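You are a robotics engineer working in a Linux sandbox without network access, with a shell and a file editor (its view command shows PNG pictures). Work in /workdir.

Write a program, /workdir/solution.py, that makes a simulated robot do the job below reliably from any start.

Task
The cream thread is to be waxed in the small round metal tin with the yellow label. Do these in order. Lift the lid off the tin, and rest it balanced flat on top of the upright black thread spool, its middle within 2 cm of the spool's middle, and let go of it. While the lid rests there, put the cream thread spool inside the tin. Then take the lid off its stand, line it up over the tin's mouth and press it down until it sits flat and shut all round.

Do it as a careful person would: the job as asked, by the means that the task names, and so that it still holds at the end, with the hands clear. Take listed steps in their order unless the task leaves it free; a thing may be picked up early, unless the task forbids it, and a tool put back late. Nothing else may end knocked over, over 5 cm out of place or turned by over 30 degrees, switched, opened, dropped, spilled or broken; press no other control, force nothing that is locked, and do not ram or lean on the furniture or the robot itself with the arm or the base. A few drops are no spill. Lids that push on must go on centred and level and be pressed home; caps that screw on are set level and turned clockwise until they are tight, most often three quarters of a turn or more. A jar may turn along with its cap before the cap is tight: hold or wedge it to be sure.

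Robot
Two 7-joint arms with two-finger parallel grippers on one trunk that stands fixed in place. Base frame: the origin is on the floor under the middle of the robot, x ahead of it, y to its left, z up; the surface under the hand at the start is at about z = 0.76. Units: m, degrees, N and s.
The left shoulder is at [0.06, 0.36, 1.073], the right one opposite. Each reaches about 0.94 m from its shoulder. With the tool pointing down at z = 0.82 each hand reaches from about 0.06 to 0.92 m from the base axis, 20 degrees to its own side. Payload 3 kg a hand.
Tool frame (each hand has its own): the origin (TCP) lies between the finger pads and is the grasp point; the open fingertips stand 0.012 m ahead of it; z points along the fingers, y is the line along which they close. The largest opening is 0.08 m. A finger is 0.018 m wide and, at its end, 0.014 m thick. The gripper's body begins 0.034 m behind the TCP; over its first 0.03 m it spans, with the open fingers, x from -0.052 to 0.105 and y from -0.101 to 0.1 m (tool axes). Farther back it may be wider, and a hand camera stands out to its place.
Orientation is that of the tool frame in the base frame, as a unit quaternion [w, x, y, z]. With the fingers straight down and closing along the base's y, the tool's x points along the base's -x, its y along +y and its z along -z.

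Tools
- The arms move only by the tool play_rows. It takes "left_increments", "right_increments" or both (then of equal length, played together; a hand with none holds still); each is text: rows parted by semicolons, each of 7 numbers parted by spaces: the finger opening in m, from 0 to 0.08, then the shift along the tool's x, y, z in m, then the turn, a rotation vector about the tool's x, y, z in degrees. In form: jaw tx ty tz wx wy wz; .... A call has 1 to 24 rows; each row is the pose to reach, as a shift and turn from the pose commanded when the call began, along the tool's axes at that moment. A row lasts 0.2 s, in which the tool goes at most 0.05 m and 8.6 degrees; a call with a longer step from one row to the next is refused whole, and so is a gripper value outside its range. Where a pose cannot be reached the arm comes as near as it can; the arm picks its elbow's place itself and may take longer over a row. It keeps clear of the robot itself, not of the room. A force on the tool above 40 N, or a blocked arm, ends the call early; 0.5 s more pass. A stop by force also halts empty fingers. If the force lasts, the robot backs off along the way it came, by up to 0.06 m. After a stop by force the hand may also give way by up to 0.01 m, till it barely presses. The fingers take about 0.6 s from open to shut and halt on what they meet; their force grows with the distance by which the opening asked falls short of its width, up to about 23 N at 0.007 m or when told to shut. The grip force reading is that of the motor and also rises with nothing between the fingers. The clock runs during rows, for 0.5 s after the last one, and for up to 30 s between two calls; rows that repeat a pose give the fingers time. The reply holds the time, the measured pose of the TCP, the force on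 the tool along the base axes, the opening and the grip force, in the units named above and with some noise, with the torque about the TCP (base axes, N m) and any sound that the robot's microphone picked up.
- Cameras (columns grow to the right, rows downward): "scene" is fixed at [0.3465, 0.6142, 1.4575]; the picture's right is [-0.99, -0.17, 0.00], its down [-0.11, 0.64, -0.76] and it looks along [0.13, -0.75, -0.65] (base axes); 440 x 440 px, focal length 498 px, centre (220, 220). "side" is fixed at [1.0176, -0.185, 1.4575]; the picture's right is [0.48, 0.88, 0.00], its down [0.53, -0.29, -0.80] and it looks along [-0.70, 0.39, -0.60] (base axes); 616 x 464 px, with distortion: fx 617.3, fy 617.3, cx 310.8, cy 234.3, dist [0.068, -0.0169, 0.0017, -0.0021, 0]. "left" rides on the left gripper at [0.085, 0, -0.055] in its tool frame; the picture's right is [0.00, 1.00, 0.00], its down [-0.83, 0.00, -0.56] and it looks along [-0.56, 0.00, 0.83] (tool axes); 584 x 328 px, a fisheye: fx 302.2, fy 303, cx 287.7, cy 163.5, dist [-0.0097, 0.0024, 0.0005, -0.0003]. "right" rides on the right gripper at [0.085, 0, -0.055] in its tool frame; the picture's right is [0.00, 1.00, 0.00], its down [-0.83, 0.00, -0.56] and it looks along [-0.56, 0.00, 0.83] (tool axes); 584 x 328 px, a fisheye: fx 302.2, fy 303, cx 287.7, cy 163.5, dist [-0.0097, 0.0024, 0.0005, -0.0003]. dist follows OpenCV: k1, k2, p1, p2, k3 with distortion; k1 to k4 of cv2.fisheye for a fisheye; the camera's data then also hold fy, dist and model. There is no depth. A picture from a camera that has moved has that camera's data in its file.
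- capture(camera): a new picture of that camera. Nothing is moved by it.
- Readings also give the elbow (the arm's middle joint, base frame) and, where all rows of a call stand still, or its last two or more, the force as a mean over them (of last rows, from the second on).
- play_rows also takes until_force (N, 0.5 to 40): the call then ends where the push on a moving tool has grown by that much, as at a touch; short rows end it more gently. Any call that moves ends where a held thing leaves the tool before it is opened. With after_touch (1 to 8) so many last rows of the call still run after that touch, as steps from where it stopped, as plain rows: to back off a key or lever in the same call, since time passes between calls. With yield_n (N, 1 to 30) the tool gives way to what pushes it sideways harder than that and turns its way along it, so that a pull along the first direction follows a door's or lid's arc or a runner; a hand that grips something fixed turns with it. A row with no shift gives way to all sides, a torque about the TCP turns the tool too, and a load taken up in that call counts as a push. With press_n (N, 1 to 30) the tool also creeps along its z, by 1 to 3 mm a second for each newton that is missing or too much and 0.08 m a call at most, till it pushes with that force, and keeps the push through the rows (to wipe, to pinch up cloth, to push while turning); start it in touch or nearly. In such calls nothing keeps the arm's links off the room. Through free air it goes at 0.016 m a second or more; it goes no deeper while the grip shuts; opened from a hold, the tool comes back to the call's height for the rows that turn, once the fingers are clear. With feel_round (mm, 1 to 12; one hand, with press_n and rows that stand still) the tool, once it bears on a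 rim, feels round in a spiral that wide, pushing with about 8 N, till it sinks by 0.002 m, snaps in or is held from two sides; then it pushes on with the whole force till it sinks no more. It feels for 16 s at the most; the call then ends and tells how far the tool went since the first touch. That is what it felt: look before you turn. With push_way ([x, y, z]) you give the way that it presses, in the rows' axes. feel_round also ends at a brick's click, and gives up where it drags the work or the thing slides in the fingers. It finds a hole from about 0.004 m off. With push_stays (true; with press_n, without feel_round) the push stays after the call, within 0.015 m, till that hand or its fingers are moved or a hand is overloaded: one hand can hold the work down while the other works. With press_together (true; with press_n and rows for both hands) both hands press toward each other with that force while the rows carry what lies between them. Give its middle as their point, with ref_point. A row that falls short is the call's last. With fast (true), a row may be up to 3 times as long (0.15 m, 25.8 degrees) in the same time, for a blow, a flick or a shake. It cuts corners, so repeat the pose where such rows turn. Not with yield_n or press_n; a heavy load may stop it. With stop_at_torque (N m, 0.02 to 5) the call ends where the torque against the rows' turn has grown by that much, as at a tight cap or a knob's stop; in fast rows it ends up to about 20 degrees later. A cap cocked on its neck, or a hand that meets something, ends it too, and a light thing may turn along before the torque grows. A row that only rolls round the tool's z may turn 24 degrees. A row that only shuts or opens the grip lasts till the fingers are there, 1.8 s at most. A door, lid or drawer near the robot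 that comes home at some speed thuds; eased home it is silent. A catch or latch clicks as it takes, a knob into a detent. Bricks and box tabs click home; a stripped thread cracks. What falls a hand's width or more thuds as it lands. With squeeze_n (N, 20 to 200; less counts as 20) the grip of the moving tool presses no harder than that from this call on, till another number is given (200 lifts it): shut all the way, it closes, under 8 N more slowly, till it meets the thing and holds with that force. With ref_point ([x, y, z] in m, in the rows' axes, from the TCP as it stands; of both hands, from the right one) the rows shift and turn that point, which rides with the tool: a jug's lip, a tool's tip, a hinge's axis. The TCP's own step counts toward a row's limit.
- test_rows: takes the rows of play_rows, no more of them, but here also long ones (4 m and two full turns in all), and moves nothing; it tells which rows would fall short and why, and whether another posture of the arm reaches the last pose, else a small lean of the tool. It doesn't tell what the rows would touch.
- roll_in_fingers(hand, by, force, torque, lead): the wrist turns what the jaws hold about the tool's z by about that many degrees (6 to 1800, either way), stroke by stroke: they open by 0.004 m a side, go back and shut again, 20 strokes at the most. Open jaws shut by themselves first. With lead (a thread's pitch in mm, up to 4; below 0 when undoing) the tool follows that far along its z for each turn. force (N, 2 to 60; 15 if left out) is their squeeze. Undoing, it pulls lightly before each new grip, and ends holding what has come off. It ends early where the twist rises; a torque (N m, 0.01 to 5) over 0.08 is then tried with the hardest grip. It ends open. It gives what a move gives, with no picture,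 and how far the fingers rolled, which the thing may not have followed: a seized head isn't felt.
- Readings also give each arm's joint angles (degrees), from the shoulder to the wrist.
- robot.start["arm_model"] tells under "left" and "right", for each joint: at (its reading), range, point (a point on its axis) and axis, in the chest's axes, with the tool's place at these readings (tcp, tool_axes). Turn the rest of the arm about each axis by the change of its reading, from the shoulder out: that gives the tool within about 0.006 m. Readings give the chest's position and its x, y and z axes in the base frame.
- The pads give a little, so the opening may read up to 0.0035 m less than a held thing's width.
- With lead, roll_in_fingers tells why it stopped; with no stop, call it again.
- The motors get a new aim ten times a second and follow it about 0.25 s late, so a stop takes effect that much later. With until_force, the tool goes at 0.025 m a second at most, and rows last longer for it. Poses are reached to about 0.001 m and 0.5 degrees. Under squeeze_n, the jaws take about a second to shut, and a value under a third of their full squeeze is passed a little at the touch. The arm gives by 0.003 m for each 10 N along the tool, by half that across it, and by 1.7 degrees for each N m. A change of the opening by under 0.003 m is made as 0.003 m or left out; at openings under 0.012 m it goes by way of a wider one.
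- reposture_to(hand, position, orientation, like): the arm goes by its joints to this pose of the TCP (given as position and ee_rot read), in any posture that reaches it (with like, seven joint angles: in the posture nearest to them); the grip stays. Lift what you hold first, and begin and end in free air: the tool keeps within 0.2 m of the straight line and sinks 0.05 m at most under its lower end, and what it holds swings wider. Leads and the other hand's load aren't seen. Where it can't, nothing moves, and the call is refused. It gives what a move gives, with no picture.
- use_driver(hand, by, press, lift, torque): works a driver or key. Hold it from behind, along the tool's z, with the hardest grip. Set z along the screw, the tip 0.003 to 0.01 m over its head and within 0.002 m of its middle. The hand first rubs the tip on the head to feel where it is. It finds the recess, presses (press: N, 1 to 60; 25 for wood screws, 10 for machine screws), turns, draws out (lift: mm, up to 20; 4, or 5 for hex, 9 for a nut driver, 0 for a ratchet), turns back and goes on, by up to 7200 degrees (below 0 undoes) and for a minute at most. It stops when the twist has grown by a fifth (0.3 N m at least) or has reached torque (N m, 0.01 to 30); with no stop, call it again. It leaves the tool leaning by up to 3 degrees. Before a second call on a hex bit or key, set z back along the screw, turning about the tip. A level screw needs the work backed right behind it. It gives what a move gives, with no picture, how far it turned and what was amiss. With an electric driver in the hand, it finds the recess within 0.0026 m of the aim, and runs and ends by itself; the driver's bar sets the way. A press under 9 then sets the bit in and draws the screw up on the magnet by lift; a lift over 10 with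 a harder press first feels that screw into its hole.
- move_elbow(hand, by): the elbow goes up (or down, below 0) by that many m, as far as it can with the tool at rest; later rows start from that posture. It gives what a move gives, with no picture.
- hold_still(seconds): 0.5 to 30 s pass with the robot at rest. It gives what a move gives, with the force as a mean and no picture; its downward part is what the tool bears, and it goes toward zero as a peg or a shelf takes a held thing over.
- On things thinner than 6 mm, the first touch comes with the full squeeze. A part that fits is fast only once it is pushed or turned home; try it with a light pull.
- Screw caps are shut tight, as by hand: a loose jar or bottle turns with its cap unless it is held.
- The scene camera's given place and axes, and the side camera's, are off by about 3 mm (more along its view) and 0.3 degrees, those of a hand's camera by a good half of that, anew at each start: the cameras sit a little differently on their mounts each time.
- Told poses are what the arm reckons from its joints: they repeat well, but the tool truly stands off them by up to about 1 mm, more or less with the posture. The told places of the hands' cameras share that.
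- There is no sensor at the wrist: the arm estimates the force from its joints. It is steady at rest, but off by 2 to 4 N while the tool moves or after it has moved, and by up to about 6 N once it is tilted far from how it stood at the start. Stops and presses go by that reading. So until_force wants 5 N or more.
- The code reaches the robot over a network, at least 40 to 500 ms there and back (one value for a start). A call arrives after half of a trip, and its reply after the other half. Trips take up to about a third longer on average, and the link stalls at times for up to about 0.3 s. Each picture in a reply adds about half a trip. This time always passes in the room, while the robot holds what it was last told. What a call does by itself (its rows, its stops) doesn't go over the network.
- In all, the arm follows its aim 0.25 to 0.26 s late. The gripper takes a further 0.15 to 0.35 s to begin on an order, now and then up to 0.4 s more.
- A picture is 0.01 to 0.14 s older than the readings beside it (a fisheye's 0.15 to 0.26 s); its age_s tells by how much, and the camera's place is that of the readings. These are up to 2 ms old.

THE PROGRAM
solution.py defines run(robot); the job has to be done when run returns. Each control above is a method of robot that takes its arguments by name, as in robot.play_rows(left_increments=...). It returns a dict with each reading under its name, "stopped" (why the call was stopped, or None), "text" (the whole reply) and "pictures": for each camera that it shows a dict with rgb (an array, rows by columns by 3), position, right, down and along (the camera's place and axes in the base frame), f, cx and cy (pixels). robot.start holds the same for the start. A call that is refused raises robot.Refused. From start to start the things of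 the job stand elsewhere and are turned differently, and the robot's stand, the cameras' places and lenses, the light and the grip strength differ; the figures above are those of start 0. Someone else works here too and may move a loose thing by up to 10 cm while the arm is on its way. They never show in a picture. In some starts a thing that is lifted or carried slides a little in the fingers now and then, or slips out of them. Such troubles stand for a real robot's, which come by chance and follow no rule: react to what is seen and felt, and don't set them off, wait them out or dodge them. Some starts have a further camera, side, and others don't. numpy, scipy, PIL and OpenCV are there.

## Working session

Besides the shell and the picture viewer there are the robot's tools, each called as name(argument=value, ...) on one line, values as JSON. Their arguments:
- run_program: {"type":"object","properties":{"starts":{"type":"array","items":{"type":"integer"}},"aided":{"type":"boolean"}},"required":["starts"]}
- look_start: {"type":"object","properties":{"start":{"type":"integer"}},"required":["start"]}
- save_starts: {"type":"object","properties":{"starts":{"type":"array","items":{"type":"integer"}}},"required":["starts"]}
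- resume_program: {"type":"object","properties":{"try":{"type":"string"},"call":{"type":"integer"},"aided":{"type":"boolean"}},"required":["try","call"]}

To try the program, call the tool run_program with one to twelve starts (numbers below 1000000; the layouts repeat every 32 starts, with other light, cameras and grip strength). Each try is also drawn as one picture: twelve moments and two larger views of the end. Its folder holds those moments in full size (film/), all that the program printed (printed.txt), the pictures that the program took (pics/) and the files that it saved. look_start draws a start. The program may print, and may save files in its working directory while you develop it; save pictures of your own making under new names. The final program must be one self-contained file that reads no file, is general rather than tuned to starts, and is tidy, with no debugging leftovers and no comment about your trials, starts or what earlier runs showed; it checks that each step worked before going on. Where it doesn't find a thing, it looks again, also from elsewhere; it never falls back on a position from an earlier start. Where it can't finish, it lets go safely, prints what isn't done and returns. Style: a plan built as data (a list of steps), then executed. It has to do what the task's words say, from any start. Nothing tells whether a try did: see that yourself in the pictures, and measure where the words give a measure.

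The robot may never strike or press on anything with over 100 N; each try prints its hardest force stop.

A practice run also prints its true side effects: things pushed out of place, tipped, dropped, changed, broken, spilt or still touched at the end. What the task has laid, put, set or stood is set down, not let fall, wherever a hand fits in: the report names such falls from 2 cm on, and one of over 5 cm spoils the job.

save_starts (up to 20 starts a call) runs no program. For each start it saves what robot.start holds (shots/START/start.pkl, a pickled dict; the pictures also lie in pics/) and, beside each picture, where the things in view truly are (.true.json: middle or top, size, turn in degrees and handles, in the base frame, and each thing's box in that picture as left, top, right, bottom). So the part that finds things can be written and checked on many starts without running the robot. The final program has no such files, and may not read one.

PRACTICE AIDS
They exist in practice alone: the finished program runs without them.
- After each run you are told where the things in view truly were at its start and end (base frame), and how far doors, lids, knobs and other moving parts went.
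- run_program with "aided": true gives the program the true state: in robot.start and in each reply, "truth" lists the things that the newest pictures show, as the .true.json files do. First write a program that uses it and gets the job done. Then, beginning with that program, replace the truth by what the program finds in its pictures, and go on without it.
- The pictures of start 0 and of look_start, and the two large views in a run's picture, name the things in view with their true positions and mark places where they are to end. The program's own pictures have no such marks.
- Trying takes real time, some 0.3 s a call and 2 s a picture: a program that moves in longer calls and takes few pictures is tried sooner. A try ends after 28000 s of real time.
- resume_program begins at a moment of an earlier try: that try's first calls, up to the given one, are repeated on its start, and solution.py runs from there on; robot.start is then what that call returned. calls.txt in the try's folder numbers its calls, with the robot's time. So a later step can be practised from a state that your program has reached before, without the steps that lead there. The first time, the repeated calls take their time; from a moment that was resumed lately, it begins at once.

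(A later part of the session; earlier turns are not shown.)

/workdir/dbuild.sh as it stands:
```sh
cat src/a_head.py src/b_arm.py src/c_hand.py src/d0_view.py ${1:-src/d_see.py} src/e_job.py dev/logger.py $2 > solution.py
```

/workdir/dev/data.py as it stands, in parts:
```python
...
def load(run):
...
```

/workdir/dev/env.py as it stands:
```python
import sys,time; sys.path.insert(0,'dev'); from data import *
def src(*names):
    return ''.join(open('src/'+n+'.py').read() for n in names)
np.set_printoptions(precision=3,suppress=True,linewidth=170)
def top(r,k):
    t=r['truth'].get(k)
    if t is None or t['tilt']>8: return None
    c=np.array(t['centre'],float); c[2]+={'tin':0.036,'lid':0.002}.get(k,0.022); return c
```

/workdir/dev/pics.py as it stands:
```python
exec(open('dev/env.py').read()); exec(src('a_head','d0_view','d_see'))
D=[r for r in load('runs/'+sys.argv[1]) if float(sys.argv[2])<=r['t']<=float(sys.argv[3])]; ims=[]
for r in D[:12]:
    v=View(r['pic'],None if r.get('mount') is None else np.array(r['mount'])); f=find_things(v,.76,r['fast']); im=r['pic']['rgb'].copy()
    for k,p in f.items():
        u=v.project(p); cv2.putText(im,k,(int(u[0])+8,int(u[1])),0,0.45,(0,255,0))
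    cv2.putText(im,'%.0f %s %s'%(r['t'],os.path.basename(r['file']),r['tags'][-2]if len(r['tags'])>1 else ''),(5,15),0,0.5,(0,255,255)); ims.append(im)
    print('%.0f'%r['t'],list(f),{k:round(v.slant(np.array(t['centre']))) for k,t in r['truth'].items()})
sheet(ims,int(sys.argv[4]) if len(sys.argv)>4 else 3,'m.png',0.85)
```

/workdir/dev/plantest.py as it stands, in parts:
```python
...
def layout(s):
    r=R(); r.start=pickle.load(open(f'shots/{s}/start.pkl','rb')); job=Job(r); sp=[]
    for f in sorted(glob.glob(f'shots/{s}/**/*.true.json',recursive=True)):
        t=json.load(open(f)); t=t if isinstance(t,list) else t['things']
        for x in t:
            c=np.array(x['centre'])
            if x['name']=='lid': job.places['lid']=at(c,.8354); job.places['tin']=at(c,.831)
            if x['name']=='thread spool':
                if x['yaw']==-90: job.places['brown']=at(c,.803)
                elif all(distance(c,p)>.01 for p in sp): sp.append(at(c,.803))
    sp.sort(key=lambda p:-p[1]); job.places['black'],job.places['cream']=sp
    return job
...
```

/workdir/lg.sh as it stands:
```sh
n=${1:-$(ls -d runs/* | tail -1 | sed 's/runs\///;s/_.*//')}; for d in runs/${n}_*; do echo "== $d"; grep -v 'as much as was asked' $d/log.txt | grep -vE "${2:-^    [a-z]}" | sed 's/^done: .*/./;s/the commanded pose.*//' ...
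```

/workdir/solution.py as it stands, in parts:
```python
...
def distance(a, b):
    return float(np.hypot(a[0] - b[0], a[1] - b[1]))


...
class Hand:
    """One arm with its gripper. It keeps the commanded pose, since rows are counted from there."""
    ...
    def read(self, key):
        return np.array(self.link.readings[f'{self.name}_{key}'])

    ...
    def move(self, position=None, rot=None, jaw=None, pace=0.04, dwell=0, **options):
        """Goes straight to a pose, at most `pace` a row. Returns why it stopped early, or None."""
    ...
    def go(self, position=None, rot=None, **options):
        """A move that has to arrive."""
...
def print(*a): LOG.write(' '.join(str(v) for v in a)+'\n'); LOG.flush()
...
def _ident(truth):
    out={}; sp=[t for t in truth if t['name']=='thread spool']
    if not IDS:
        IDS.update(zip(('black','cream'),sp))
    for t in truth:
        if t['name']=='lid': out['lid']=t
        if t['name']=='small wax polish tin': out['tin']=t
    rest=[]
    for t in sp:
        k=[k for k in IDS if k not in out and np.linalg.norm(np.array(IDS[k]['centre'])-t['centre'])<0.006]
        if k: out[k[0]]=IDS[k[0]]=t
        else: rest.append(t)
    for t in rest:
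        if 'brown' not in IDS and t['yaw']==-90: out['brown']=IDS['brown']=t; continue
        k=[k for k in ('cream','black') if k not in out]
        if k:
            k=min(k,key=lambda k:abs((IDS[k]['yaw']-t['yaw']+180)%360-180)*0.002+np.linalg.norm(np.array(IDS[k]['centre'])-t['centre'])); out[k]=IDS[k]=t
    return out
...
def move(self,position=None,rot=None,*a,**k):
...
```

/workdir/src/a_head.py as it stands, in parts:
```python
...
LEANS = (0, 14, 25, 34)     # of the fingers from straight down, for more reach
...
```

```bash
cd /workdir && cat > dev/inject.py <<'EOF'

TINS={}
FAULTS={}
_run=run
def run(robot):
    global LEANS
    tin=[t for t in robot.start['truth'] if t['name']=='small wax polish tin'][0]['centre']
    layout=min(TINS,key=lambda k:distance(TINS[k],tin)); fault=FAULTS.get(layout,('none',)); print('FAULT',layout,fault)
    if fault[0]=='lean': LEANS=tuple(l for l in LEANS if l>=fault[1])
    if fault[0]=='drop':
        _,name,where,share,tilt=fault; state={'done':False}; go=Hand.go
        def bad(self,position=None,rot=None,**k):
            if not state['done'] and self.load and self.load.name==name and _sys._getframe(1).f_code.co_name==where and distance(position,self.position)>0.02:
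                state['done']=True; r0=self.rot
                self.move(self.position+share*(position-self.position),r0@Rotation.from_euler('y',tilt,degrees=True).as_matrix())
                self.move(jaw=self.gap+.012,dwell=2); self.move(rot=r0); self.move(jaw=0.0,dwell=1); print('DROPPED')
            return go(self,position,rot,**k)
        Hand.go=bad
    _run(robot)
EOF
cat > dev/mkinject.py <<'EOF'
import sys,glob,json
T={}
for s in range(20):
    for f in sorted(glob.glob(f'shots/{s}/**/*.true.json',recursive=True)):
        t=json.load(open(f)); t=t if isinstance(t,list) else t['things']
        for x in t:
            if x['name']=='small wax polish tin': T[s]=x['centre'][:2]
s=open('dev/inject.py').read().replace('TINS={}','TINS=%r'%T).replace('FAULTS={}','FAULTS='+sys.argv[1])
open('/tmp/inject.py','w').write(s); print(T)
EOF
python dev/mkinject.py "{3:('lean',25),17:('lean',34),13:('lean',14),2:('drop','lid','rest_lid',.55,0),14:('drop','lid','lay_lid',.4,0),7:('drop','cream','lower_spool',.3,0),9:('drop','cream','lower_spool',.3,50),11:('drop','cream','lower_spool',.1,-50),18:('drop','lid','rest_lid',.25,0)}" && sh dbuild.sh src/d_see.py /tmp/inject.py && (cd /tmp && python -c "exec(open('/workdir/solution.py').read())") && OMP_NUM_THREADS=1 timeout 500 python dev/plantest.py | tail -20 | cut -c1-220
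```

```text
{0: [0.462, 0.019], 1: [0.38, -0.211], 2: [0.277, -0.112], 3: [0.373, -0.031], 4: [0.44, 0.01], 5: [0.419, -0.105], 6: [0.412, 0.071], 7: [0.437, -0.074], 8: [0.36, -0.011], 9: [0.428, 0.003], 10: [0.309, -0.057], 11: [0.367, -0.051], 12: [0.292, 0.008], 13: [0.315, -0.095], 14: [0.438, -0.073], 15: [0.659, -0.178], 16: [0.553, -0.175], 17: [0.359, -0.148], 18: [0.421, -0.071], 19: [0.704, -0.08]}
0 [0.462 0.019] l[(0,0)]4/132 hold r 0 133 103 r[(0,0),(0,0)]6/127 l[(-90,0),(0,0)]11/131 r[(0,0),(0,0)]6/127 1.1s
1 [ 0.38  -0.211] l[(0,0)]6/103 hold l -15 113 139 l[(0,0),(0,0)]15/147 l[(15,0),(0,0)]7/112 l[(0,0),(0,0)]15/141 2.8s
2 [ 0.277 -0.112] l[(0,0)]6/134 hold r 105 145 138 l[(0,0),(0,0)]17/149 l[(0,0),(0,0)]7/133 l[(0,0),(0,0)]16/149 4.2s
3 [ 0.373 -0.031] l[(0,0)]6/137 hold l 15 133 117 l[(0,0),(0,0)]8/140 l[(0,0),(0,0)]6/137 l[(0,0),(0,0)]7/140 1.3s
4 [0.44 0.01] l[(0,0)]4/134 hold r 0 137 106 l[(0,0),(0,0)]4/134 l[(0,0),(0,0)]6/134 l[(0,0),(0,0)]5/134 1.5s
5 [ 0.419 -0.105] l[(0,0)]5/119 hold l -15 128 125 l[(0,0),(0,0)]18/149 l[(30,0),(0,0)]11/119 l[(0,0),(0,0)]17/144 1.6s
6 [0.412 0.071] r[(0,0)]5/126 hold r 0 130 119 r[(0,0),(0,0)]7/126 l[(0,0),(0,0)]14/146 r[(0,0),(0,0)]7/126 2.3s
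7 [ 0.437 -0.074] l[(0,0)]5/122 hold l -15 131 119 r[(0,0),(0,0)]11/143 l[(0,0),(0,0)]7/122 r[(0,0),(0,0)]11/143 2.2s
8 [ 0.36  -0.011] l[(0,0)]11/142 hold l 15 137 117 r[(0,0),(0,0)]14/140 l[(0,0),(0,0)]11/142 r[(0,0),(0,0)]14/145 1.6s
9 [0.428 0.003] l[(0,0)]5/135 hold r -15 133 102 r[(0,0),(0,0)]6/134 l[(0,0),(0,0)]6/135 r[(0,0),(0,0)]6/134 2.3s
10 [ 0.309 -0.057] l[(0,0)]10/140 hold r -30 143 109 r[(0,0),(0,0)]25/152 l[(0,0),(0,0)]10/140 r[(0,14),(-75,14)]35/149 2.9s
11 [ 0.367 -0.051] l[(0,0)]5/135 hold l 15 130 121 l[(0,0),(0,0)]19/151 l[(-45,0),(0,0)]8/135 l[(0,0),(0,0)]18/151 1.9s
12 [0.292 0.008] r[(0,0)]18/144 hold l 30 136 120 r[(0,0),(0,0)]18/144 r[(0,0),(0,0)]19/150 r[(0,0),(0,0)]19/150 1.5s
13 [ 0.315 -0.095] l[(0,0)]6/133 hold l 15 125 135 l[(0,14),(90,14)]36/151 l[(0,0),(0,0)]6/133 l[(0,0),(0,0)]25/152 4.0s
14 [ 0.438 -0.073] l[(0,0)]5/122 hold l -15 131 119 r[(0,0),(0,0)]10/142 l[(0,0),(0,0)]6/122 r[(0,0),(0,0)]10/142 1.4s
15 [ 0.659 -0.178] r[(0,0)]3/110 hold r 75 114 69 l[(0,14),(0,14)]6/87 r[(0,14),(0,14)]5/119 l[(0,14),(0,14)]6/87 3.4s
16 [ 0.553 -0.175] r[(0,0)]3/132 hold r 75 134 98 r[(0,0),(0,0)]6/132 r[(0,0),(0,0)]5/132 r[(0,0),(0,0)]6/132 1.0s
17 [ 0.359 -0.148] l[(0,0)]6/119 hold l -30 129 144 r[(-75,14),(0,14)]34/153 l[(0,0),(0,0)]6/119 l[(0,25),(-60,25)]29/153 5.6s
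18 [ 0.421 -0.071] l[(0,0)]5/125 hold l 0 129 117 l[(0,0),(0,0)]19/151 l[(-30,0),(0,0)]15/139 r[(0,0),(0,0)]13/145 1.1s
19 [ 0.704 -0.08 ] r[(0,0)]4/90 hold r 75 101 73 l[(0,14),(0,14)]17/75 r[(-60,0),(0,0)]26/89 l[(0,14),(0,14)]17/75 1.3s
```

```bash
cd /workdir && python dev/mkinject.py "{16:('lean',25),15:('lean',34),13:('lean',14),2:('drop','lid','rest_lid',.55,0),14:('drop','lid','lay_lid',.4,0),7:('drop','cream','lower_spool',.3,0),9:('drop','cream','lower_spool',.3,50),11:('drop','cream','lower_spool',.1,-50),18:('drop','lid','rest_lid',.25,0)}" >/dev/null && sh dbuild.sh src/d_see.py /tmp/inject.py
```

```text
(no output)
```

run_program(starts=[19,48,47,45,34,46,39,41,43,50], aided=true)

```text
start 19: the program ran to its end; ended at 287 s after 230 calls; force stops 0; side effects: none; picture: runs/032_start19/film.png
truly, at the start (base frame, m): small wax polish tin middle [0.704, -0.08, 0.795], turned 155.0 degrees; lid middle [0.704, -0.08, 0.833], turned 155.0 degrees; thread spool middle [0.847, 0.085, 0.781], turned 163.0 degrees; thread spool middle [0.823, -0.131, 0.781], turned -143.0 degrees; thread spool middle [0.79, 0.25, 0.781], turned -90.0 degrees
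truly, at the end (base frame, m): small wax polish tin middle [0.706, -0.08, 0.795], turned 154.0 degrees; lid middle [0.706, -0.08, 0.833], turned 149.0 degrees; thread spool middle [0.847, 0.085, 0.781], turned 163.0 degrees; thread spool middle [0.705, -0.083, 0.778], turned -82.0 degrees
truly, parts that move: vice jaw slides from 0 (shut) to 12 (open) mm: 0 at the start, 0 to 0 on the way, 0 at the end

start 48: the program ran to its end; ended at 318 s after 206 calls; force stops 0; side effects: none; picture: runs/032_start48/film.png
truly, at the start (base frame, m): small wax polish tin middle [0.553, -0.175, 0.795], turned -176.0 degrees; lid middle [0.553, -0.175, 0.833], turned -176.0 degrees; thread spool middle [0.573, 0.181, 0.781], turned 31.0 degrees; thread spool middle [0.63, -0.161, 0.781], turned -117.0 degrees; vice jaw middle [0.77, -0.368, 0.815], slid to 0.0 (shut 0.0, open 0.012); vice screw middle [0.77, -0.447, 0.812], turned to 0.0 degrees (shut 0.0, open 1440.0); tin scrap dish middle [0.73, -0.22, 0.772], turned -90.0 degrees; waste quill stub middle [0.736, -0.228, 0.766], turned -81.0 degrees; waste quill stub middle [0.748, -0.212, 0.766], turned -69.0 degrees; thread spool middle [0.54, 0.3, 0.781], turned -90.0 degrees; white soaking dish middle [0.745, -0.08, 0.78], turned -90.0 degrees; long feather tray middle [0.83, 0.065, 0.77], turned -90.0 degrees; barred tail feather middle [0.834, 0.063, 0.77], turned 0.0 degrees; white goose feather middle [0.83, 0.104, 0.77], turned -1.0 degrees; black-tipped feather middle [0.838, 0.024, 0.769], turned 1.0 degrees; wooden stirring stick middle [0.845, -0.265, 0.761], turned -98.0 degrees
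truly, at the end (base frame, m): small wax polish tin middle [0.551, -0.174, 0.795], turned -177.0 degrees; lid middle [0.551, -0.174, 0.833], turned -179.0 degrees; thread spool middle [0.573, 0.181, 0.781], turned 31.0 degrees; thread spool middle [0.55, -0.173, 0.785], turned -27.0 degrees; thread spool middle [0.54, 0.3, 0.781], turned -90.0 degrees
truly, parts that move: vice jaw slides from 0 (shut) to 12 (open) mm: 0 at the start, 0 to 0 on the way, 0 at the end; vice screw turns from 0 (shut) to 1440 (open) degrees: 0 at the start, 0 to 0 on the way, 0 at the end

start 47: the program ran to its end; ended at 347 s after 256 calls; force stops 0; side effects: none; picture: runs/032_start47/film.png
truly, at the start (base frame, m): small wax polish tin middle [0.659, -0.178, 0.795], turned 31.0 degrees; lid middle [0.659, -0.178, 0.833], turned 31.0 degrees; thread spool middle [0.805, 0.276, 0.781], turned 41.0 degrees; thread spool middle [0.778, -0.007, 0.781], turned 6.0 degrees; thread spool middle [0.69, 0.35, 0.781], turned -90.0 degrees
truly, at the end (base frame, m): small wax polish tin middle [0.658, -0.179, 0.795], turned 31.0 degrees; lid middle [0.658, -0.179, 0.833], turned 32.0 degrees; thread spool middle [0.804, 0.276, 0.781], turned 41.0 degrees; thread spool middle [0.658, -0.178, 0.785], turned 7.0 degrees
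truly, parts that move: vice jaw slides from 0 (shut) to 12 (open) mm: 0 at the start, 0 to 0 on the way, 0 at the end; vice screw turns from 0 (shut) to 1440 (open) degrees: 0 at the start, 0 to 0 on the way, 0 at the end; sanding disc turns from 0 (shut) to 360 (open) degrees: 0 at the start, 0 to 0 on the way, 0 at the end

start 45: the program ran to its end; ended at 303 s after 185 calls; force stops 0; side effects: none; picture: runs/032_start45/film.png
truly, at the start (base frame, m): small wax polish tin middle [0.315, -0.095, 0.795], turned 45.0 degrees; lid middle [0.315, -0.095, 0.833], turned 45.0 degrees; thread spool middle [0.415, 0.201, 0.781], turned 87.0 degrees; thread spool middle [0.443, -0.116, 0.781], turned -165.0 degrees; vice jaw middle [0.62, -0.368, 0.815], slid to 0.0 (shut 0.0, open 0.012); vice screw middle [0.62, -0.447, 0.812], turned to 0.0 degrees (shut 0.0, open 1440.0); tin scrap dish middle [0.58, -0.22, 0.772], turned -90.0 degrees; waste quill stub middle [0.562, -0.228, 0.766], turned -105.0 degrees; waste quill stub middle [0.586, -0.228, 0.766], turned -81.0 degrees; barred wing feather middle [0.669, 0.286, 0.764], turned -21.0 degrees; thread spool middle [0.39, 0.3, 0.781], turned -90.0 degrees; waste quill stub middle [0.574, -0.212, 0.766], turned -93.0 degrees; waste quill stub middle [0.598, -0.212, 0.766], turned -69.0 degrees; white goose feather middle [0.68, 0.104, 0.77], turned -1.0 degrees; tan downy feather middle [0.695, 0.312, 0.764], turned -12.0 degrees; speckled pheasant feather middle [0.691, 0.297, 0.763], turned -11.0 degrees
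truly, at the end (base frame, m): small wax polish tin middle [0.315, -0.095, 0.795], turned 47.0 degrees; lid middle [0.315, -0.095, 0.833], turned 91.0 degrees; thread spool middle [0.415, 0.201, 0.781], turned 87.0 degrees; thread spool middle [0.314, -0.095, 0.785], turned 166.0 degrees; vice screw middle [0.62, -0.447, 0.812], turned to 0.0 degrees (shut 0.0, open 1440.0); thread spool middle [0.39, 0.3, 0.781], turned -90.0 degrees; vice jaw middle [0.62, -0.368, 0.815], slid to 0.0 (shut 0.0, open 0.012); dark grey feather middle [0.582, 0.39, 0.763], turned 65.0 degrees; pencil middle [0.625, 0.675, 0.764], turned 3.0 degrees; small spotted feather middle [0.66, 0.425, 0.763], turned 6.0 degrees
truly, parts that move: vice jaw slides from 0 (shut) to 12 (open) mm: 0 at the start, 0 to 0 on the way, 0 at the end; vice screw turns from 0 (shut) to 1440 (open) degrees: 0 at the start, 0 to 0 on the way, 0 at the end

start 34: the program ran to its end; ended at 137 s after 110 calls; force stops 0; side effects: wax tin/cap is still touched; picture: runs/032_start34/film.png
truly, at the start (base frame, m): small wax polish tin middle [0.277, -0.112, 0.795], turned -89.0 degrees; lid middle [0.277, -0.112, 0.833], turned -89.0 degrees; thread spool middle [0.451, 0.163, 0.781], turned 136.0 degrees; thread spool middle [0.382, -0.312, 0.781], turned 102.0 degrees; vice jaw middle [0.57, -0.418, 0.815], slid to 0.0 (shut 0.0, open 0.012); vice screw middle [0.57, -0.497, 0.812], turned to 0.0 degrees (shut 0.0, open 1440.0); tin scrap dish middle [0.53, -0.27, 0.772], turned -90.0 degrees; waste quill stub middle [0.512, -0.278, 0.766], turned -105.0 degrees; waste quill stub middle [0.536, -0.278, 0.766], turned -81.0 degrees; thread spool middle [0.34, 0.25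, 0.781], turned -90.0 degrees; waste quill stub middle [0.524, -0.262, 0.766], turned -93.0 degrees; waste quill stub middle [0.548, -0.262, 0.766], turned -69.0 degrees; white soaking dish middle [0.545, -0.13, 0.78], turned -90.0 degrees; long feather tray middle [0.63, 0.015, 0.77], turned -90.0 degrees; wooden stirring stick middle [0.645, -0.315, 0.761], turned -98.0 degrees; barred tail feather middle [0.634, 0.013, 0.77], turned 0.0 degrees
truly, at the end (base frame, m): small wax polish tin middle [0.277, -0.112, 0.795], turned -88.0 degrees; lid middle [0.391, 0.037, 0.852], turned -89.0 degrees; thread spool middle [0.451, 0.163, 0.781], turned 136.0 degrees; thread spool middle [0.382, -0.312, 0.781], turned 102.0 degrees; thread spool middle [0.34, 0.25, 0.781], turned -90.0 degrees; white soaking dish middle [0.545, -0.13, 0.78], turned -90.0 degrees; long feather tray middle [0.63, 0.015, 0.77], turned -90.0 degrees; barred tail feather middle [0.634, 0.013, 0.77], turned 0.0 degrees; white goose feather middle [0.63, 0.054, 0.77], turned -1.0 degrees; black-tipped feather middle [0.638, -0.026, 0.769], turned 1.0 degrees; barred wing feather middle [0.619, 0.236, 0.764], turned -21.0 degrees; art brush middle [0.67, -0.08, 0.765], turned -2.0 degrees; vice screw middle [0.57, -0.497, 0.812], turned to 0.0 degrees (shut 0.0, open 1440.0); waste quill stub middle [0.524, -0.262, 0.766], turned -93.0 degrees; vice jaw middle [0.57, -0.418, 0.815], slid to 0.0 (shut 0.0, open 0.012); tin scrap dish middle [0.53, -0.27, 0.772], turned -90.0 degrees
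truly, parts that move: vice jaw slides from 0 (shut) to 12 (open) mm: 0 at the start, 0 to 0 on the way, 0 at the end; vice screw turns from 0 (shut) to 1440 (open) degrees: 0 at the start, 0 to 0 on the way, 0 at the end

start 46: the program ran to its end; ended at 218 s after 178 calls; force stops 0; side effects: wax tin/cap is still touched; picture: runs/032_start46/film.png
truly, at the start (base frame, m): small wax polish tin middle [0.438, -0.073, 0.795], turned -48.0 degrees; lid middle [0.438, -0.073, 0.833], turned -48.0 degrees; thread spool middle [0.453, 0.267, 0.781], turned 114.0 degrees; thread spool middle [0.453, -0.219, 0.781], turned -94.0 degrees; vice jaw middle [0.62, -0.368, 0.815], slid to 0.0 (shut 0.0, open 0.012); vice screw middle [0.62, -0.447, 0.812], turned to 0.0 degrees (shut 0.0, open 1440.0); waste quill stub middle [0.562, -0.228, 0.766], turned -105.0 degrees; tin scrap dish middle [0.58, -0.22, 0.772], turned -90.0 degrees; waste quill stub middle [0.586, -0.228, 0.766], turned -81.0 degrees; waste quill stub middle [0.574, -0.212, 0.766], turned -93.0 degrees; waste quill stub middle [0.598, -0.212, 0.766], turned -69.0 degrees; wooden stirring stick middle [0.695, -0.265, 0.761], turned -98.0 degrees; sanding block middle [0.705, -0.16, 0.776], turned -80.0 degrees; sanding disc middle [0.832, -0.3, 0.835], turned to 0.0 degrees (shut 0.0, open 360.0); thread spool middle [0.39, 0.3, 0.781], turned -90.0 degrees; white soaking dish middle [0.595, -0.08, 0.78], turned -90.0 degrees
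truly, at the end (base frame, m): small wax polish tin middle [0.438, -0.072, 0.795], turned -48.0 degrees; lid middle [0.459, 0.132, 0.86], turned -47.0 degrees; thread spool middle [0.452, 0.267, 0.781], turned 114.0 degrees; thread spool middle [0.438, -0.072, 0.785], turned -94.0 degrees; thread spool middle [0.39, 0.3, 0.781], turned -90.0 degrees; long feather tray middle [0.68, 0.065, 0.77], turned -90.0 degrees; white goose feather middle [0.68, 0.104, 0.77], turned -1.0 degrees; barred tail feather middle [0.684, 0.063, 0.77], turned 0.0 degrees; white soaking dish middle [0.595, -0.08, 0.78], turned -90.0 degrees; barred wing feather middle [0.669, 0.286, 0.764], turned -21.0 degrees; black-tipped feather middle [0.688, 0.024, 0.769], turned 1.0 degrees; tan downy feather middle [0.695, 0.312, 0.764], turned -12.0 degrees; speckled pheasant feather middle [0.691, 0.297, 0.763], turned -11.0 degrees; dark grey feather middle [0.582, 0.39, 0.763], turned 65.0 degrees; art brush middle [0.72, -0.03, 0.765], turned -2.0 degrees; grey goose feather middle [0.727, 0.311, 0.762], turned 39.0 degrees
truly, parts that move: vice jaw slides from 0 (shut) to 12 (open) mm: 0 at the start, 0 to 0 on the way, 0 at the end; vice screw turns from 0 (shut) to 1440 (open) degrees: 0 at the start, 0 to 0 on the way, 0 at the end; sanding disc turns from 0 (shut) to 360 (open) degrees: 0 at the start, 0 to 0 on the way, 0 at the end

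start 39: the program ran to its end; ended at 401 s after 291 calls; force stops 0; side effects: none; picture: runs/032_start39/film.png
truly, at the start (base frame, m): small wax polish tin middle [0.437, -0.074, 0.795], turned -6.0 degrees; lid middle [0.437, -0.074, 0.833], turned -6.0 degrees; thread spool middle [0.413, 0.157, 0.781], turned -46.0 degrees; thread spool middle [0.388, -0.264, 0.781], turned 2.0 degrees; vice jaw middle [0.57, -0.368, 0.815], slid to 0.0 (shut 0.0, open 0.012); white goose feather middle [0.63, 0.104, 0.77], turned -1.0 degrees; barred tail feather middle [0.634, 0.063, 0.77], turned 0.0 degrees; long feather tray middle [0.63, 0.065, 0.77], turned -90.0 degrees; vice screw middle [0.57, -0.447, 0.812], turned to 0.0 degrees (shut 0.0, open 1440.0); waste quill stub middle [0.512, -0.228, 0.766], turned -105.0 degrees; black-tipped feather middle [0.638, 0.024, 0.769], turned 1.0 degrees; tin scrap dish middle [0.53, -0.22, 0.772], turned -90.0 degrees; waste quill stub middle [0.536, -0.228, 0.766], turned -81.0 degrees; waste quill stub middle [0.524, -0.212, 0.766], turned -93.0 degrees; waste quill stub middle [0.548, -0.212, 0.766], turned -69.0 degrees; white soaking dish middle [0.545, -0.08, 0.78], turned -90.0 degrees
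truly, at the end (base frame, m): small wax polish tin middle [0.437, -0.073, 0.795], turned -5.0 degrees; lid middle [0.437, -0.073, 0.833], turned -13.0 degrees; thread spool middle [0.413, 0.157, 0.781], turned -46.0 degrees; thread spool middle [0.44, -0.076, 0.778], turned -5.0 degrees; vice screw middle [0.57, -0.447, 0.812], turned to 0.0 degrees (shut 0.0, open 1440.0); vice jaw middle [0.57, -0.368, 0.815], slid to 0.0 (shut 0.0, open 0.012); dark grey feather middle [0.533, 0.39, 0.763], turned 65.0 degrees; thread spool middle [0.34, 0.3, 0.781], turned -90.0 degrees; thick quill rail middle [0.581, 0.435, 0.762], turned -112.0 degrees; pencil middle [0.575, 0.675, 0.764], turned 3.0 degrees; small spotted feather middle [0.61, 0.425, 0.763], turned 6.0 degrees; pointed clear quill tube middle [0.64, 0.468, 0.762], turned -92.0 degrees; straight long quill middle [0.63, 0.402, 0.763], turned 2.0 degrees; curved long quill middle [0.65, 0.441, 0.762], turned -4.0 degrees; plywood gluing jig middle [0.545, 0.785, 0.765], turned -90.0 degrees; thin clear quill tube middle [0.642, 0.399, 0.761], turned -54.0 degrees
truly, parts that move: vice jaw slides from 0 (shut) to 12 (open) mm: 0 at the start, 0 to 0 on the way, 0 at the end; vice screw turns from 0 (shut) to 1440 (open) degrees: 0 at the start, 0 to 0 on the way, 0 at the end; sanding disc turns from 0 (shut) to 360 (open) degrees: 0 at the start, 0 to 0 on the way, 0 at the end

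start 41: the program ran to its end; ended at 336 s after 259 calls; force stops 0; side effects: none; picture: runs/032_start41/film.png
truly, at the start (base frame, m): small wax polish tin middle [0.428, 0.003, 0.795], turned -12.0 degrees; lid middle [0.428, 0.003, 0.833], turned -12.0 degrees; thread spool middle [0.371, 0.184, 0.781], turned -42.0 degrees; thread spool middle [0.43, -0.163, 0.781], turned -16.0 degrees; barred wing feather middle [0.619, 0.286, 0.764], turned -21.0 degrees; tan downy feather middle [0.646, 0.312, 0.764], turned -12.0 degrees; speckled pheasant feather middle [0.641, 0.297, 0.763], turned -11.0 degrees; feather wisp middle [0.638, 0.326, 0.761], turned 65.0 degrees; white quill offcut middle [0.633, 0.345, 0.762], turned -34.0 degrees; grey goose feather middle [0.677, 0.311, 0.762], turned 39.0 degrees; white soaking dish middle [0.545, -0.08, 0.78], turned -90.0 degrees; grey down feather middle [0.697, 0.323, 0.764], turned -51.0 degrees; tin scrap dish middle [0.53, -0.22, 0.772], turned -90.0 degrees; small mottled feather middle [0.69, 0.302, 0.76], turned 26.0 degrees; waste quill stub middle [0.524, -0.212, 0.766], turned -93.0 degrees; waste quill stub middle [0.548, -0.212, 0.766], turned -69.0 degrees
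truly, at the end (base frame, m): small wax polish tin middle [0.428, 0.001, 0.795], turned -12.0 degrees; lid middle [0.371, 0.184, 0.805], turned -12.0 degrees; thread spool middle [0.371, 0.184, 0.781], turned -42.0 degrees; thread spool middle [0.455, -0.156, 0.774], turned -31.0 degrees; vice screw middle [0.57, -0.447, 0.812], turned to 0.0 degrees (shut 0.0, open 1440.0); vice jaw middle [0.57, -0.368, 0.815], slid to 0.0 (shut 0.0, open 0.012); dark grey feather middle [0.533, 0.39, 0.763], turned 65.0 degrees; thread spool middle [0.34, 0.3, 0.781], turned -90.0 degrees; small spotted feather middle [0.61, 0.425, 0.763], turned 6.0 degrees; straight long quill middle [0.63, 0.402, 0.763], turned 2.0 degrees; curved long quill middle [0.65, 0.441, 0.762], turned -4.0 degrees
truly, parts that move: vice screw turns from 0 (shut) to 1440 (open) degrees: 0 at the start, 0 to 0 on the way, 0 at the end; vice jaw slides from 0 (shut) to 12 (open) mm: 0 at the start, 0 to 0 on the way, 0 at the end

start 43: the program ran to its end; ended at 188 s after 140 calls; force stops 0; side effects: none; picture: runs/032_start43/film.png
truly, at the start (base frame, m): small wax polish tin middle [0.367, -0.051, 0.795], turned 25.0 degrees; lid middle [0.367, -0.051, 0.833], turned 25.0 degrees; thread spool middle [0.436, 0.161, 0.781], turned -132.0 degrees; thread spool middle [0.373, -0.181, 0.781], turned -119.0 degrees; tin scrap dish middle [0.53, -0.27, 0.772], turned -90.0 degrees; waste quill stub middle [0.524, -0.262, 0.766], turned -93.0 degrees; waste quill stub middle [0.512, -0.278, 0.766], turned -105.0 degrees; waste quill stub middle [0.548, -0.262, 0.766], turned -69.0 degrees; waste quill stub middle [0.536, -0.278, 0.766], turned -81.0 degrees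; white soaking dish middle [0.545, -0.13, 0.78], turned -90.0 degrees; vice jaw middle [0.57, -0.418, 0.815], slid to 0.0 (shut 0.0, open 0.012); sanding block middle [0.655, -0.21, 0.776], turned -80.0 degrees; thread spool middle [0.34, 0.25, 0.781], turned -90.0 degrees; barred wing feather middle [0.619, 0.236, 0.764], turned -21.0 degrees; wooden stirring stick middle [0.645, -0.315, 0.761], turned -98.0 degrees; tan downy feather middle [0.645, 0.262, 0.764], turned -12.0 degrees
truly, at the end (base frame, m): small wax polish tin middle [0.367, -0.051, 0.795], turned 26.0 degrees; lid middle [0.436, 0.16, 0.805], turned 32.0 degrees; thread spool middle [0.436, 0.161, 0.781], turned -132.0 degrees; thread spool middle [0.303, -0.11, 0.773], turned -129.0 degrees; vice screw middle [0.57, -0.497, 0.812], turned to 0.0 degrees (shut 0.0, open 1440.0); vice jaw middle [0.57, -0.418, 0.815], slid to 0.0 (shut 0.0, open 0.012); pencil middle [0.575, 0.625, 0.764], turned 3.0 degrees; dark grey feather middle [0.532, 0.34, 0.763], turned 65.0 degrees; thick quill rail middle [0.581, 0.385, 0.762], turned -112.0 degrees; plywood gluing jig middle [0.545, 0.735, 0.765], turned -90.0 degrees; thread spool middle [0.34, 0.25, 0.781], turned -90.0 degrees; small spotted feather middle [0.61, 0.375, 0.763], turned 6.0 degrees; waste quill stub middle [0.536, -0.278, 0.766], turned -81.0 degrees; tin scrap dish middle [0.53, -0.27, 0.772], turned -90.0 degrees; curved long quill middle [0.65, 0.391, 0.762], turned -4.0 degrees; straight long quill middle [0.63, 0.352, 0.763], turned 2.0 degrees
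truly, parts that move: vice jaw slides from 0 (shut) to 12 (open) mm: 0 at the start, 0 to 0 on the way, 0 at the end; vice screw turns from 0 (shut) to 1440 (open) degrees: 0 at the start, 0 to 0 on the way, 0 at the end

start 50: the program ran to its end; ended at 128 s after 109 calls; force stops 0; side effects: wax tin/cap is still touched; picture: runs/032_start50/film.png
truly, at the start (base frame, m): small wax polish tin middle [0.421, -0.071, 0.795], turned 79.0 degrees; lid middle [0.421, -0.071, 0.833], turned 79.0 degrees; thread spool middle [0.389, 0.093, 0.781], turned -12.0 degrees; thread spool middle [0.394, 0.002, 0.781], turned 12.0 degrees; lamp shade middle [0.862, 0.113, 1.183], turned to -0.0 degrees (shut 0.0, open 50.0); vice jaw middle [0.57, -0.418, 0.815], slid to 0.0 (shut 0.0, open 0.012); tin scrap dish middle [0.53, -0.27, 0.772], turned -90.0 degrees; waste quill stub middle [0.536, -0.278, 0.766], turned -81.0 degrees; waste quill stub middle [0.548, -0.262, 0.766], turned -69.0 degrees; waste quill stub middle [0.524, -0.262, 0.766], turned -93.0 degrees; waste quill stub middle [0.512, -0.278, 0.766], turned -105.0 degrees; sanding block middle [0.655, -0.21, 0.776], turned -80.0 degrees; wooden stirring stick middle [0.645, -0.315, 0.761], turned -98.0 degrees; white soaking dish middle [0.545, -0.13, 0.78], turned -90.0 degrees; vice screw middle [0.57, -0.497, 0.812], turned to 0.0 degrees (shut 0.0, open 1440.0); sanding disc middle [0.782, -0.35, 0.835], turned to 0.0 degrees (shut 0.0, open 360.0)
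truly, at the end (base frame, m): small wax polish tin middle [0.421, -0.072, 0.795], turned 79.0 degrees; lid middle [0.421, -0.031, 0.852], turned 79.0 degrees; thread spool middle [0.389, 0.093, 0.781], turned -12.0 degrees; thread spool middle [0.394, 0.002, 0.781], turned 12.0 degrees; white soaking dish middle [0.545, -0.13, 0.78], turned -90.0 degrees; long feather tray middle [0.63, 0.015, 0.77], turned -90.0 degrees; barred tail feather middle [0.634, 0.013, 0.77], turned 0.0 degrees; black-tipped feather middle [0.638, -0.026, 0.769], turned 1.0 degrees; white goose feather middle [0.63, 0.054, 0.77], turned -1.0 degrees; waste quill stub middle [0.524, -0.262, 0.766], turned -93.0 degrees; tin scrap dish middle [0.53, -0.27, 0.772], turned -90.0 degrees; waste quill stub middle [0.512, -0.278, 0.766], turned -105.0 degrees; waste quill stub middle [0.548, -0.262, 0.766], turned -69.0 degrees; art brush middle [0.67, -0.08, 0.765], turned -2.0 degrees; waste quill stub middle [0.536, -0.278, 0.766], turned -81.0 degrees; thread spool middle [0.34, 0.25, 0.781], turned -90.0 degrees
truly, parts that move: lamp shade turns from 0 (shut) to 50 (open) degrees: -0 at the start, -0 to -0 on the way, -0 at the end; vice jaw slides from 0 (shut) to 12 (open) mm: 0 at the start, 0 to 0 on the way, 0 at the end; vice screw turns from 0 (shut) to 1440 (open) degrees: 0 at the start, 0 to 0 on the way, 0 at the end; sanding disc turns from 0 (shut) to 360 (open) degrees: 0 at the start, 0 to 0 on the way, 0 at the end
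```

```bash
cd /workdir && sh lg.sh 032; tail -12 runs/032_start34/log.txt | cut -c1-200; tail -8 runs/032_start34/trace.txt | cut -c1-200
```

```text
== runs/032_start19
FAULT 19 ('none',) . . . STOP stopped in row 3 (right hand): the held thing left the tool; put the cream spool in the tin: the cream has slipped out of the fingers . . . . 

== runs/032_start34
FAULT 2 ('drop', 'lid', 'rest_lid', 0.55, 0) . . rest the lid on the black spool: play_rows was refused: 0.0818 is not a number from 0 to 0.08 rest the lid on the black spool: play_rows was refused: 0.0818 is not a number from 0 to 0.08 rest the lid on the black spool: play_rows was refused: 0.0818 is not a number from 0 to 0.08 rest the lid on the black spool: play_rows was refused: 0.0818 is not a number from 0 to 0.08 rest the lid on the black spool: play_rows was refused: 0.0818 is not a number from 0 to 0.08 rest the lid on the black spool: play_rows was refused: 0.0818 is not a number from 0 to 0.08 not done: rest the lid on the black spool; put the cream spool in the tin; lay the lid on the tin; press the lid shut; take the hands away 

== runs/032_start39
FAULT 7 ('drop', 'cream', 'lower_spool', 0.3, 0) . . . DROPPED put the cream spool in the tin: the cream has slipped out of the fingers put the cream spool in the tin: the cream spool is not in the grip put the cream spool in the tin: something has come in the way put the cream spool in the tin: the cream spool is not in the grip put the cream spool in the tin: the cream spool is not in the grip . . . . 

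== runs/032_start41
FAULT 9 ('drop', 'cream', 'lower_spool', 0.3, 50) . . . THUD move DROPPED put the cream spool in the tin: the cream has slipped out of the fingers put the cream spool in the tin: the cream spool is not in the grip put the cream spool in the tin: the cream is no longer where it was put the cream spool in the tin: the cream is no longer where it was put the cream spool in the tin: the cream is no longer where it was put the cream spool in the tin: the cream spool is not in the grip not done: put the cream spool in the tin; lay the lid on the tin; press the lid shut; take the hands away 

== runs/032_start43
FAULT 11 ('drop', 'cream', 'lower_spool', 0.1, -50) . . . DROPPED put the cream spool in the tin: the cream has slipped out of the fingers put the cream spool in the tin: neither hand can reach there put the cream spool in the tin: neither hand can reach there put the cream spool in the tin: neither hand can reach there put the cream spool in the tin: neither hand can reach there put the cream spool in the tin: neither hand can reach there not done: put the cream spool in the tin; lay the lid on the tin; press the lid shut; take the hands away 

== runs/032_start45
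FAULT 13 ('lean', 14) . . . . . . . 

== runs/032_start46
FAULT 14 ('drop', 'lid', 'lay_lid', 0.4, 0) . . . . lay the lid on the tin: play_rows was refused: 0.0817 is not a number from 0 to 0.08 lay the lid on the tin: play_rows was refused: 0.0817 is not a number from 0 to 0.08 lay the lid on the tin: play_rows was refused: 0.0817 is not a number from 0 to 0.08 lay the lid on the tin: play_rows was refused: 0.0817 is not a number from 0 to 0.08 lay the lid on the tin: play_rows was refused: 0.0817 is not a number from 0 to 0.08 lay the lid on the tin: play_rows was refused: 0.0817 is not a number from 0 to 0.08 not done: lay the lid on the tin; press the lid shut; take the hands away 

== runs/032_start47
FAULT 15 ('lean', 34) . . . put the cream spool in the tin: the cream is no longer where it was put the cream spool in the tin: the cream is no longer where it was . . . . 

== runs/032_start48
FAULT 16 ('lean', 25) . . . . . . . 

== runs/032_start50
FAULT 18 ('drop', 'lid', 'rest_lid', 0.25, 0) . . rest the lid on the black spool: play_rows was refused: 0.0806 is not a number from 0 to 0.08 rest the lid on the black spool: play_rows was refused: 0.0806 is not a number from 0 to 0.08 rest the lid on the black spool: play_rows was refused: 0.0806 is not a number from 0 to 0.08 rest the lid on the black spool: play_rows was refused: 0.0806 is not a number from 0 to 0.08 rest the lid on the black spool: play_rows was refused: 0.0806 is not a number from 0 to 0.08 rest the lid on the black spool: play_rows was refused: 0.0806 is not a number from 0 to 0.08 not done: rest the lid on the black spool; put the cream spool in the tin; lay the lid on the tin; press the lid shut; take the hands away 

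    look_for (('lid', 'tin', 'black'), [])
    reach ('left', [((0, 0), 6), ((0, 0), 17)], 't=113')
    sight l lid [ 0.2769 -0.1121  0.8364] err [-0.1 -0.1]
    sight l lid [ 0.2766 -0.112   0.8364] err [-0.4 -0. ]
    set_jaw ((0.0,), 0.0698, ['pop'])
rest the lid on the black spool: play_rows was refused: 0.0818 is not a number from 0 to 0.08
rest the lid on the black spool: play_rows was refused: 0.0818 is not a number from 0 to 0.08
rest the lid on the black spool: play_rows was refused: 0.0818 is not a number from 0 to 0.08
rest the lid on the black spool: play_rows was refused: 0.0818 is not a number from 0 to 0.08
rest the lid on the black spool: play_rows was refused: 0.0818 is not a number from 0 to 0.08
rest the lid on the black spool: play_rows was refused: 0.0818 is not a number from 0 to 0.08
not done: rest the lid on the black spool; put the cream spool in the tin; lay the lid on the tin; press the lid shut; take the hands away
125.5 l bad/descend [ 0.2766 -0.112   0.8554] miss [-0.2 -0.6  0.4] 0.4 q [ 60.  16.   5. 134.  -2.  30.  66.] F [ 1. -1.  2.] gap 0.0800 
126.3 l bad/land [ 0.2766 -0.112   0.8474] miss [-0.1 -0.8  0.6] 0.4 q [ 60.  17.   5. 134.  -2.  29.  67.] F [ 2. -1.  2.] gap 0.0800 
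127.1 l bad/land [ 0.2766 -0.112   0.8434] miss [-0.2 -0.7  0.7] 0.4 q [ 60.  18.   5. 134.  -2.  28.  67.] F [ 3. -1.  1.] gap 0.0800 
127.9 l bad/land [ 0.2767 -0.1116  0.8471] miss [-0.3 -1.   0.1] 0.4 q [ 60.  17.   5. 134.  -2.  29.  67.] F [1. 0. 2.] gap 0.0800 
128.6 l bad/land [ 0.2767 -0.1116  0.8431] miss [-0.5 -0.2  0.4] 0.4 q [ 60.  18.   5. 134.  -2.  28.  67.] F [ 3. -0. -1.] gap 0.0800 
130.8 l set_jaw/take_lid [ 0.2767 -0.1116  0.8431] miss [-0.5 -0.3  0.5] 0.4 q [ 60.  18.   5. 134.  -2.  28.  67.] F [ 3. -0. -1.] gap 0.0698 
131.6 l bad/pick_up [ 0.2767 -0.1116  0.8612] miss [-0.6 -0.5  0.1] 0.5 q [ 60.  15.   5. 134.  -2.  31.  66.] F [ 1. -1. -0.] gap 0.0698 
133.2 l bad/rest_lid [0.3888 0.0382 0.8612] miss [ 0.7 -0.5 -0.3] 0.6 q [ 45.   8.  -1. 145.   1.  27.  43.] F [ 1.  0. -0.] gap 0.0698 
```

```bash
cd /workdir && sed -i 's/self.move(jaw=self.gap+.012,dwell=2)/self.move(jaw=min(.08,self.gap+.012),dwell=2)/' dev/inject.py; for s in 39 41 43 19 47; do echo "=== $s"; sed -n '/^done: rest/,/^done: put/p' runs/032_start$s/log.txt | grep -v look_for | sed "s/, \['pop'\])/)/" | cut -c1-130 | head -36; done
```

```text
=== 39
done: rest the lid on the black spool
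    reach ('left', [((0, 0), 7), ((0, 0), 5)], 't=159')
    sight l cream [ 0.3876 -0.2636  0.8032] err [-0.4  0.4]
    sight l cream [ 0.3878 -0.2636  0.8032] err [-0.2  0.4]
    set_jaw ((0.0,), 0.0267)
DROPPED
put the cream spool in the tin: the cream has slipped out of the fingers
    reach ('right', [((91, 14), 42), ((0, 14), 20)], 't=199')
    sight r cream [ 0.4088 -0.159   0.7882] err [-0.2  0. ]
    sight r cream [ 0.4092 -0.1585  0.7882] err [0.2 0.5]
    set_jaw ((0.0,), 0.016)
put the cream spool in the tin: the cream spool is not in the grip
    set_jaw ((0.028,), 0.0279)
    reach ('left', [((81, 14), 38), ((75, 14), 29)], 't=225')
    sight l cream [ 0.4084 -0.1513  0.7882] err [-0.6  0.7]
    sight l cream [ 0.4088 -0.1503  0.7882] err [-0.2  1.7]
put the cream spool in the tin: something has come in the way
    reach ('right', [((101, 25), 39), ((15, 25), 15)], 't=243')
    sight r cream [ 0.408  -0.1522  0.7882] err [-1.  -0.2]
    sight r cream [ 0.4086 -0.1518  0.7882] err [-0.4  0.2]
    set_jaw ((0.0,), 0.0158)
put the cream spool in the tin: the cream spool is not in the grip
    set_jaw ((0.027800000000000002,), 0.0279)
    reach ('right', [((101, 25), 46), ((15, 25), 15)], 't=268')
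    sight r cream [ 0.406  -0.1492  0.7882] err [0.  0.8]
    sight r cream [ 0.4058 -0.1494  0.7882] err [-0.2  0.6]
    set_jaw ((0.0,), 0.016)
put the cream spool in the tin: the cream spool is not in the grip
    set_jaw ((0.028,), 0.0279)
    reach ('left', [((90, 25), 28), ((75, 25), 27)], 't=287')
    sight l cream [ 0.4062 -0.147   0.7882] err [0.2 2. ]
    sight l cream [ 0.4055 -0.1469  0.7882] err [-0.5  2.1]
    set_jaw ((0.0,), 0.0238)
    sight l tin [ 0.4364 -0.0731  0.8312] err [-0.6 -0.1]
    set_jaw ((0.031,), 0.0297)
    set_jaw ((0.0,), 0.0)
=== 41
done: rest the lid on the black spool
    reach ('left', [((0, 0), 6), ((0, 0), 5)], 't=154')
    sight l cream [ 0.4301 -0.1641  0.8032] err [ 0.1 -1.1]
    sight l cream [ 0.4303 -0.1639  0.8032] err [ 0.3 -0.9]
    set_jaw ((0.0,), 0.0269)
    THUD move
DROPPED
put the cream spool in the tin: the cream has slipped out of the fingers
    reach ('right', [((71, 0), 17), ((0, 0), 8)], 't=196')
    sight r cream [ 0.4543 -0.1528  0.7882] err [0.3 2.2]
    sight r cream [ 0.4544 -0.1524  0.7882] err [0.4 2.6]
    set_jaw ((0.0,), 0.0157)
put the cream spool in the tin: the cream spool is not in the grip
    set_jaw ((0.0277,), 0.0276)
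    reach ('left', [((68, 0), 17), ((0, 0), 10)], 't=222')
put the cream spool in the tin: the cream is no longer where it was
    reach ('left', [((-99, 0), 11), ((0, 0), 9)], 't=252')
put the cream spool in the tin: the cream is no longer where it was
    reach ('left', [((61, 0), 22), ((0, 0), 10)], 't=274')
put the cream spool in the tin: the cream is no longer where it was
    reach ('left', [((-121, 0), 17), ((-30, 0), 10)], 't=300')
    sight l cream [ 0.4543 -0.1561  0.7882] err [-0.7 -1.1]
    sight l cream [ 0.454  -0.1567  0.7882] err [-1.  -1.7]
    set_jaw ((0.0,), 0.0161)
put the cream spool in the tin: the cream spool is not in the grip
    set_jaw ((0.0281,), 0.028)
not done: put the cream spool in the tin; lay the lid on the tin; press the lid shut; take the hands away
=== 43
done: rest the lid on the black spool
    reach ('left', [((-45, 0), 8), ((0, 0), 7)], 't=144')
    sight l cream [ 0.3745 -0.1812  0.8027] err [ 1.5 -0.2]
    sight l cream [ 0.375  -0.1813  0.8027] err [ 2.  -0.3]
    set_jaw ((0.0,), 0.0268)
DROPPED
put the cream spool in the tin: the cream has slipped out of the fingers
put the cream spool in the tin: neither hand can reach there
put the cream spool in the tin: neither hand can reach there
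put the cream spool in the tin: neither hand can reach there
put the cream spool in the tin: neither hand can reach there
put the cream spool in the tin: neither hand can reach there
not done: put the cream spool in the tin; lay the lid on the tin; press the lid shut; take the hands away
=== 19
done: rest the lid on the black spool
    reach ('right', [((-60, 0), 27), ((0, 0), 7)], 't=154')
    sight r cream [ 0.8239 -0.1315  0.8036] err [ 0.9 -0.5]
    sight r cream [ 0.8241 -0.1322  0.8036] err [ 1.1 -1.2]
    set_jaw ((0.0,), 0.0269)
    STOP stopped in row 3 (right hand): the held thing left the tool; the commanded pose is now the
put the cream spool in the tin: the cream has slipped out of the fingers
    reach ('right', [((-3, 25), 15), ((0, 25), 6)], 't=181')
    sight r cream [ 0.8797 -0.1228  0.7886] err [1.7 0.2]
    sight r cream [ 0.8809 -0.1227  0.7886] err [2.9 0.3]
    set_jaw ((0.0,), 0.0232)
    sight r tin [ 0.7043 -0.0798  0.8316] err [-0.7  0.2]
    set_jaw ((0.031,), 0.0302)
    set_jaw ((0.0,), 0.0)
    touch 0.7918
done: put the cream spool in the tin
=== 47
done: rest the lid on the black spool
    reach ('left', [((0, 34), 6), ((0, 34), 8)], 't=158')
    sight l cream [ 0.7776 -0.0081  0.8027] err [-0.4 -1.1]
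put the cream spool in the tin: the cream is no longer where it was
    reach ('left', [((-45, 34), 7), ((0, 34), 11)], 't=186')
    sight l cream [ 0.7773 -0.0079  0.8027] err [-0.7 -0.9]
put the cream spool in the tin: the cream is no longer where it was
    reach ('right', [((0, 34), 6), ((0, 34), 10)], 't=214')
    sight r cream [ 0.7784 -0.0057  0.8027] err [0.4 1.3]
    calibrate [-0.0001  0.0008 -0.0002  0.001   0.0016  0.0008]
    sight r cream [ 0.7788 -0.0055  0.8027] err [0.8 1.5]
    set_jaw ((0.0,), 0.0269)
    sight r tin [ 0.6575 -0.1778  0.8307] err [-0.5  0.2]
    set_jaw ((0.031,), 0.0298)
    set_jaw ((0.0,), 0.0)
    touch 0.8078
done: put the cream spool in the tin
```

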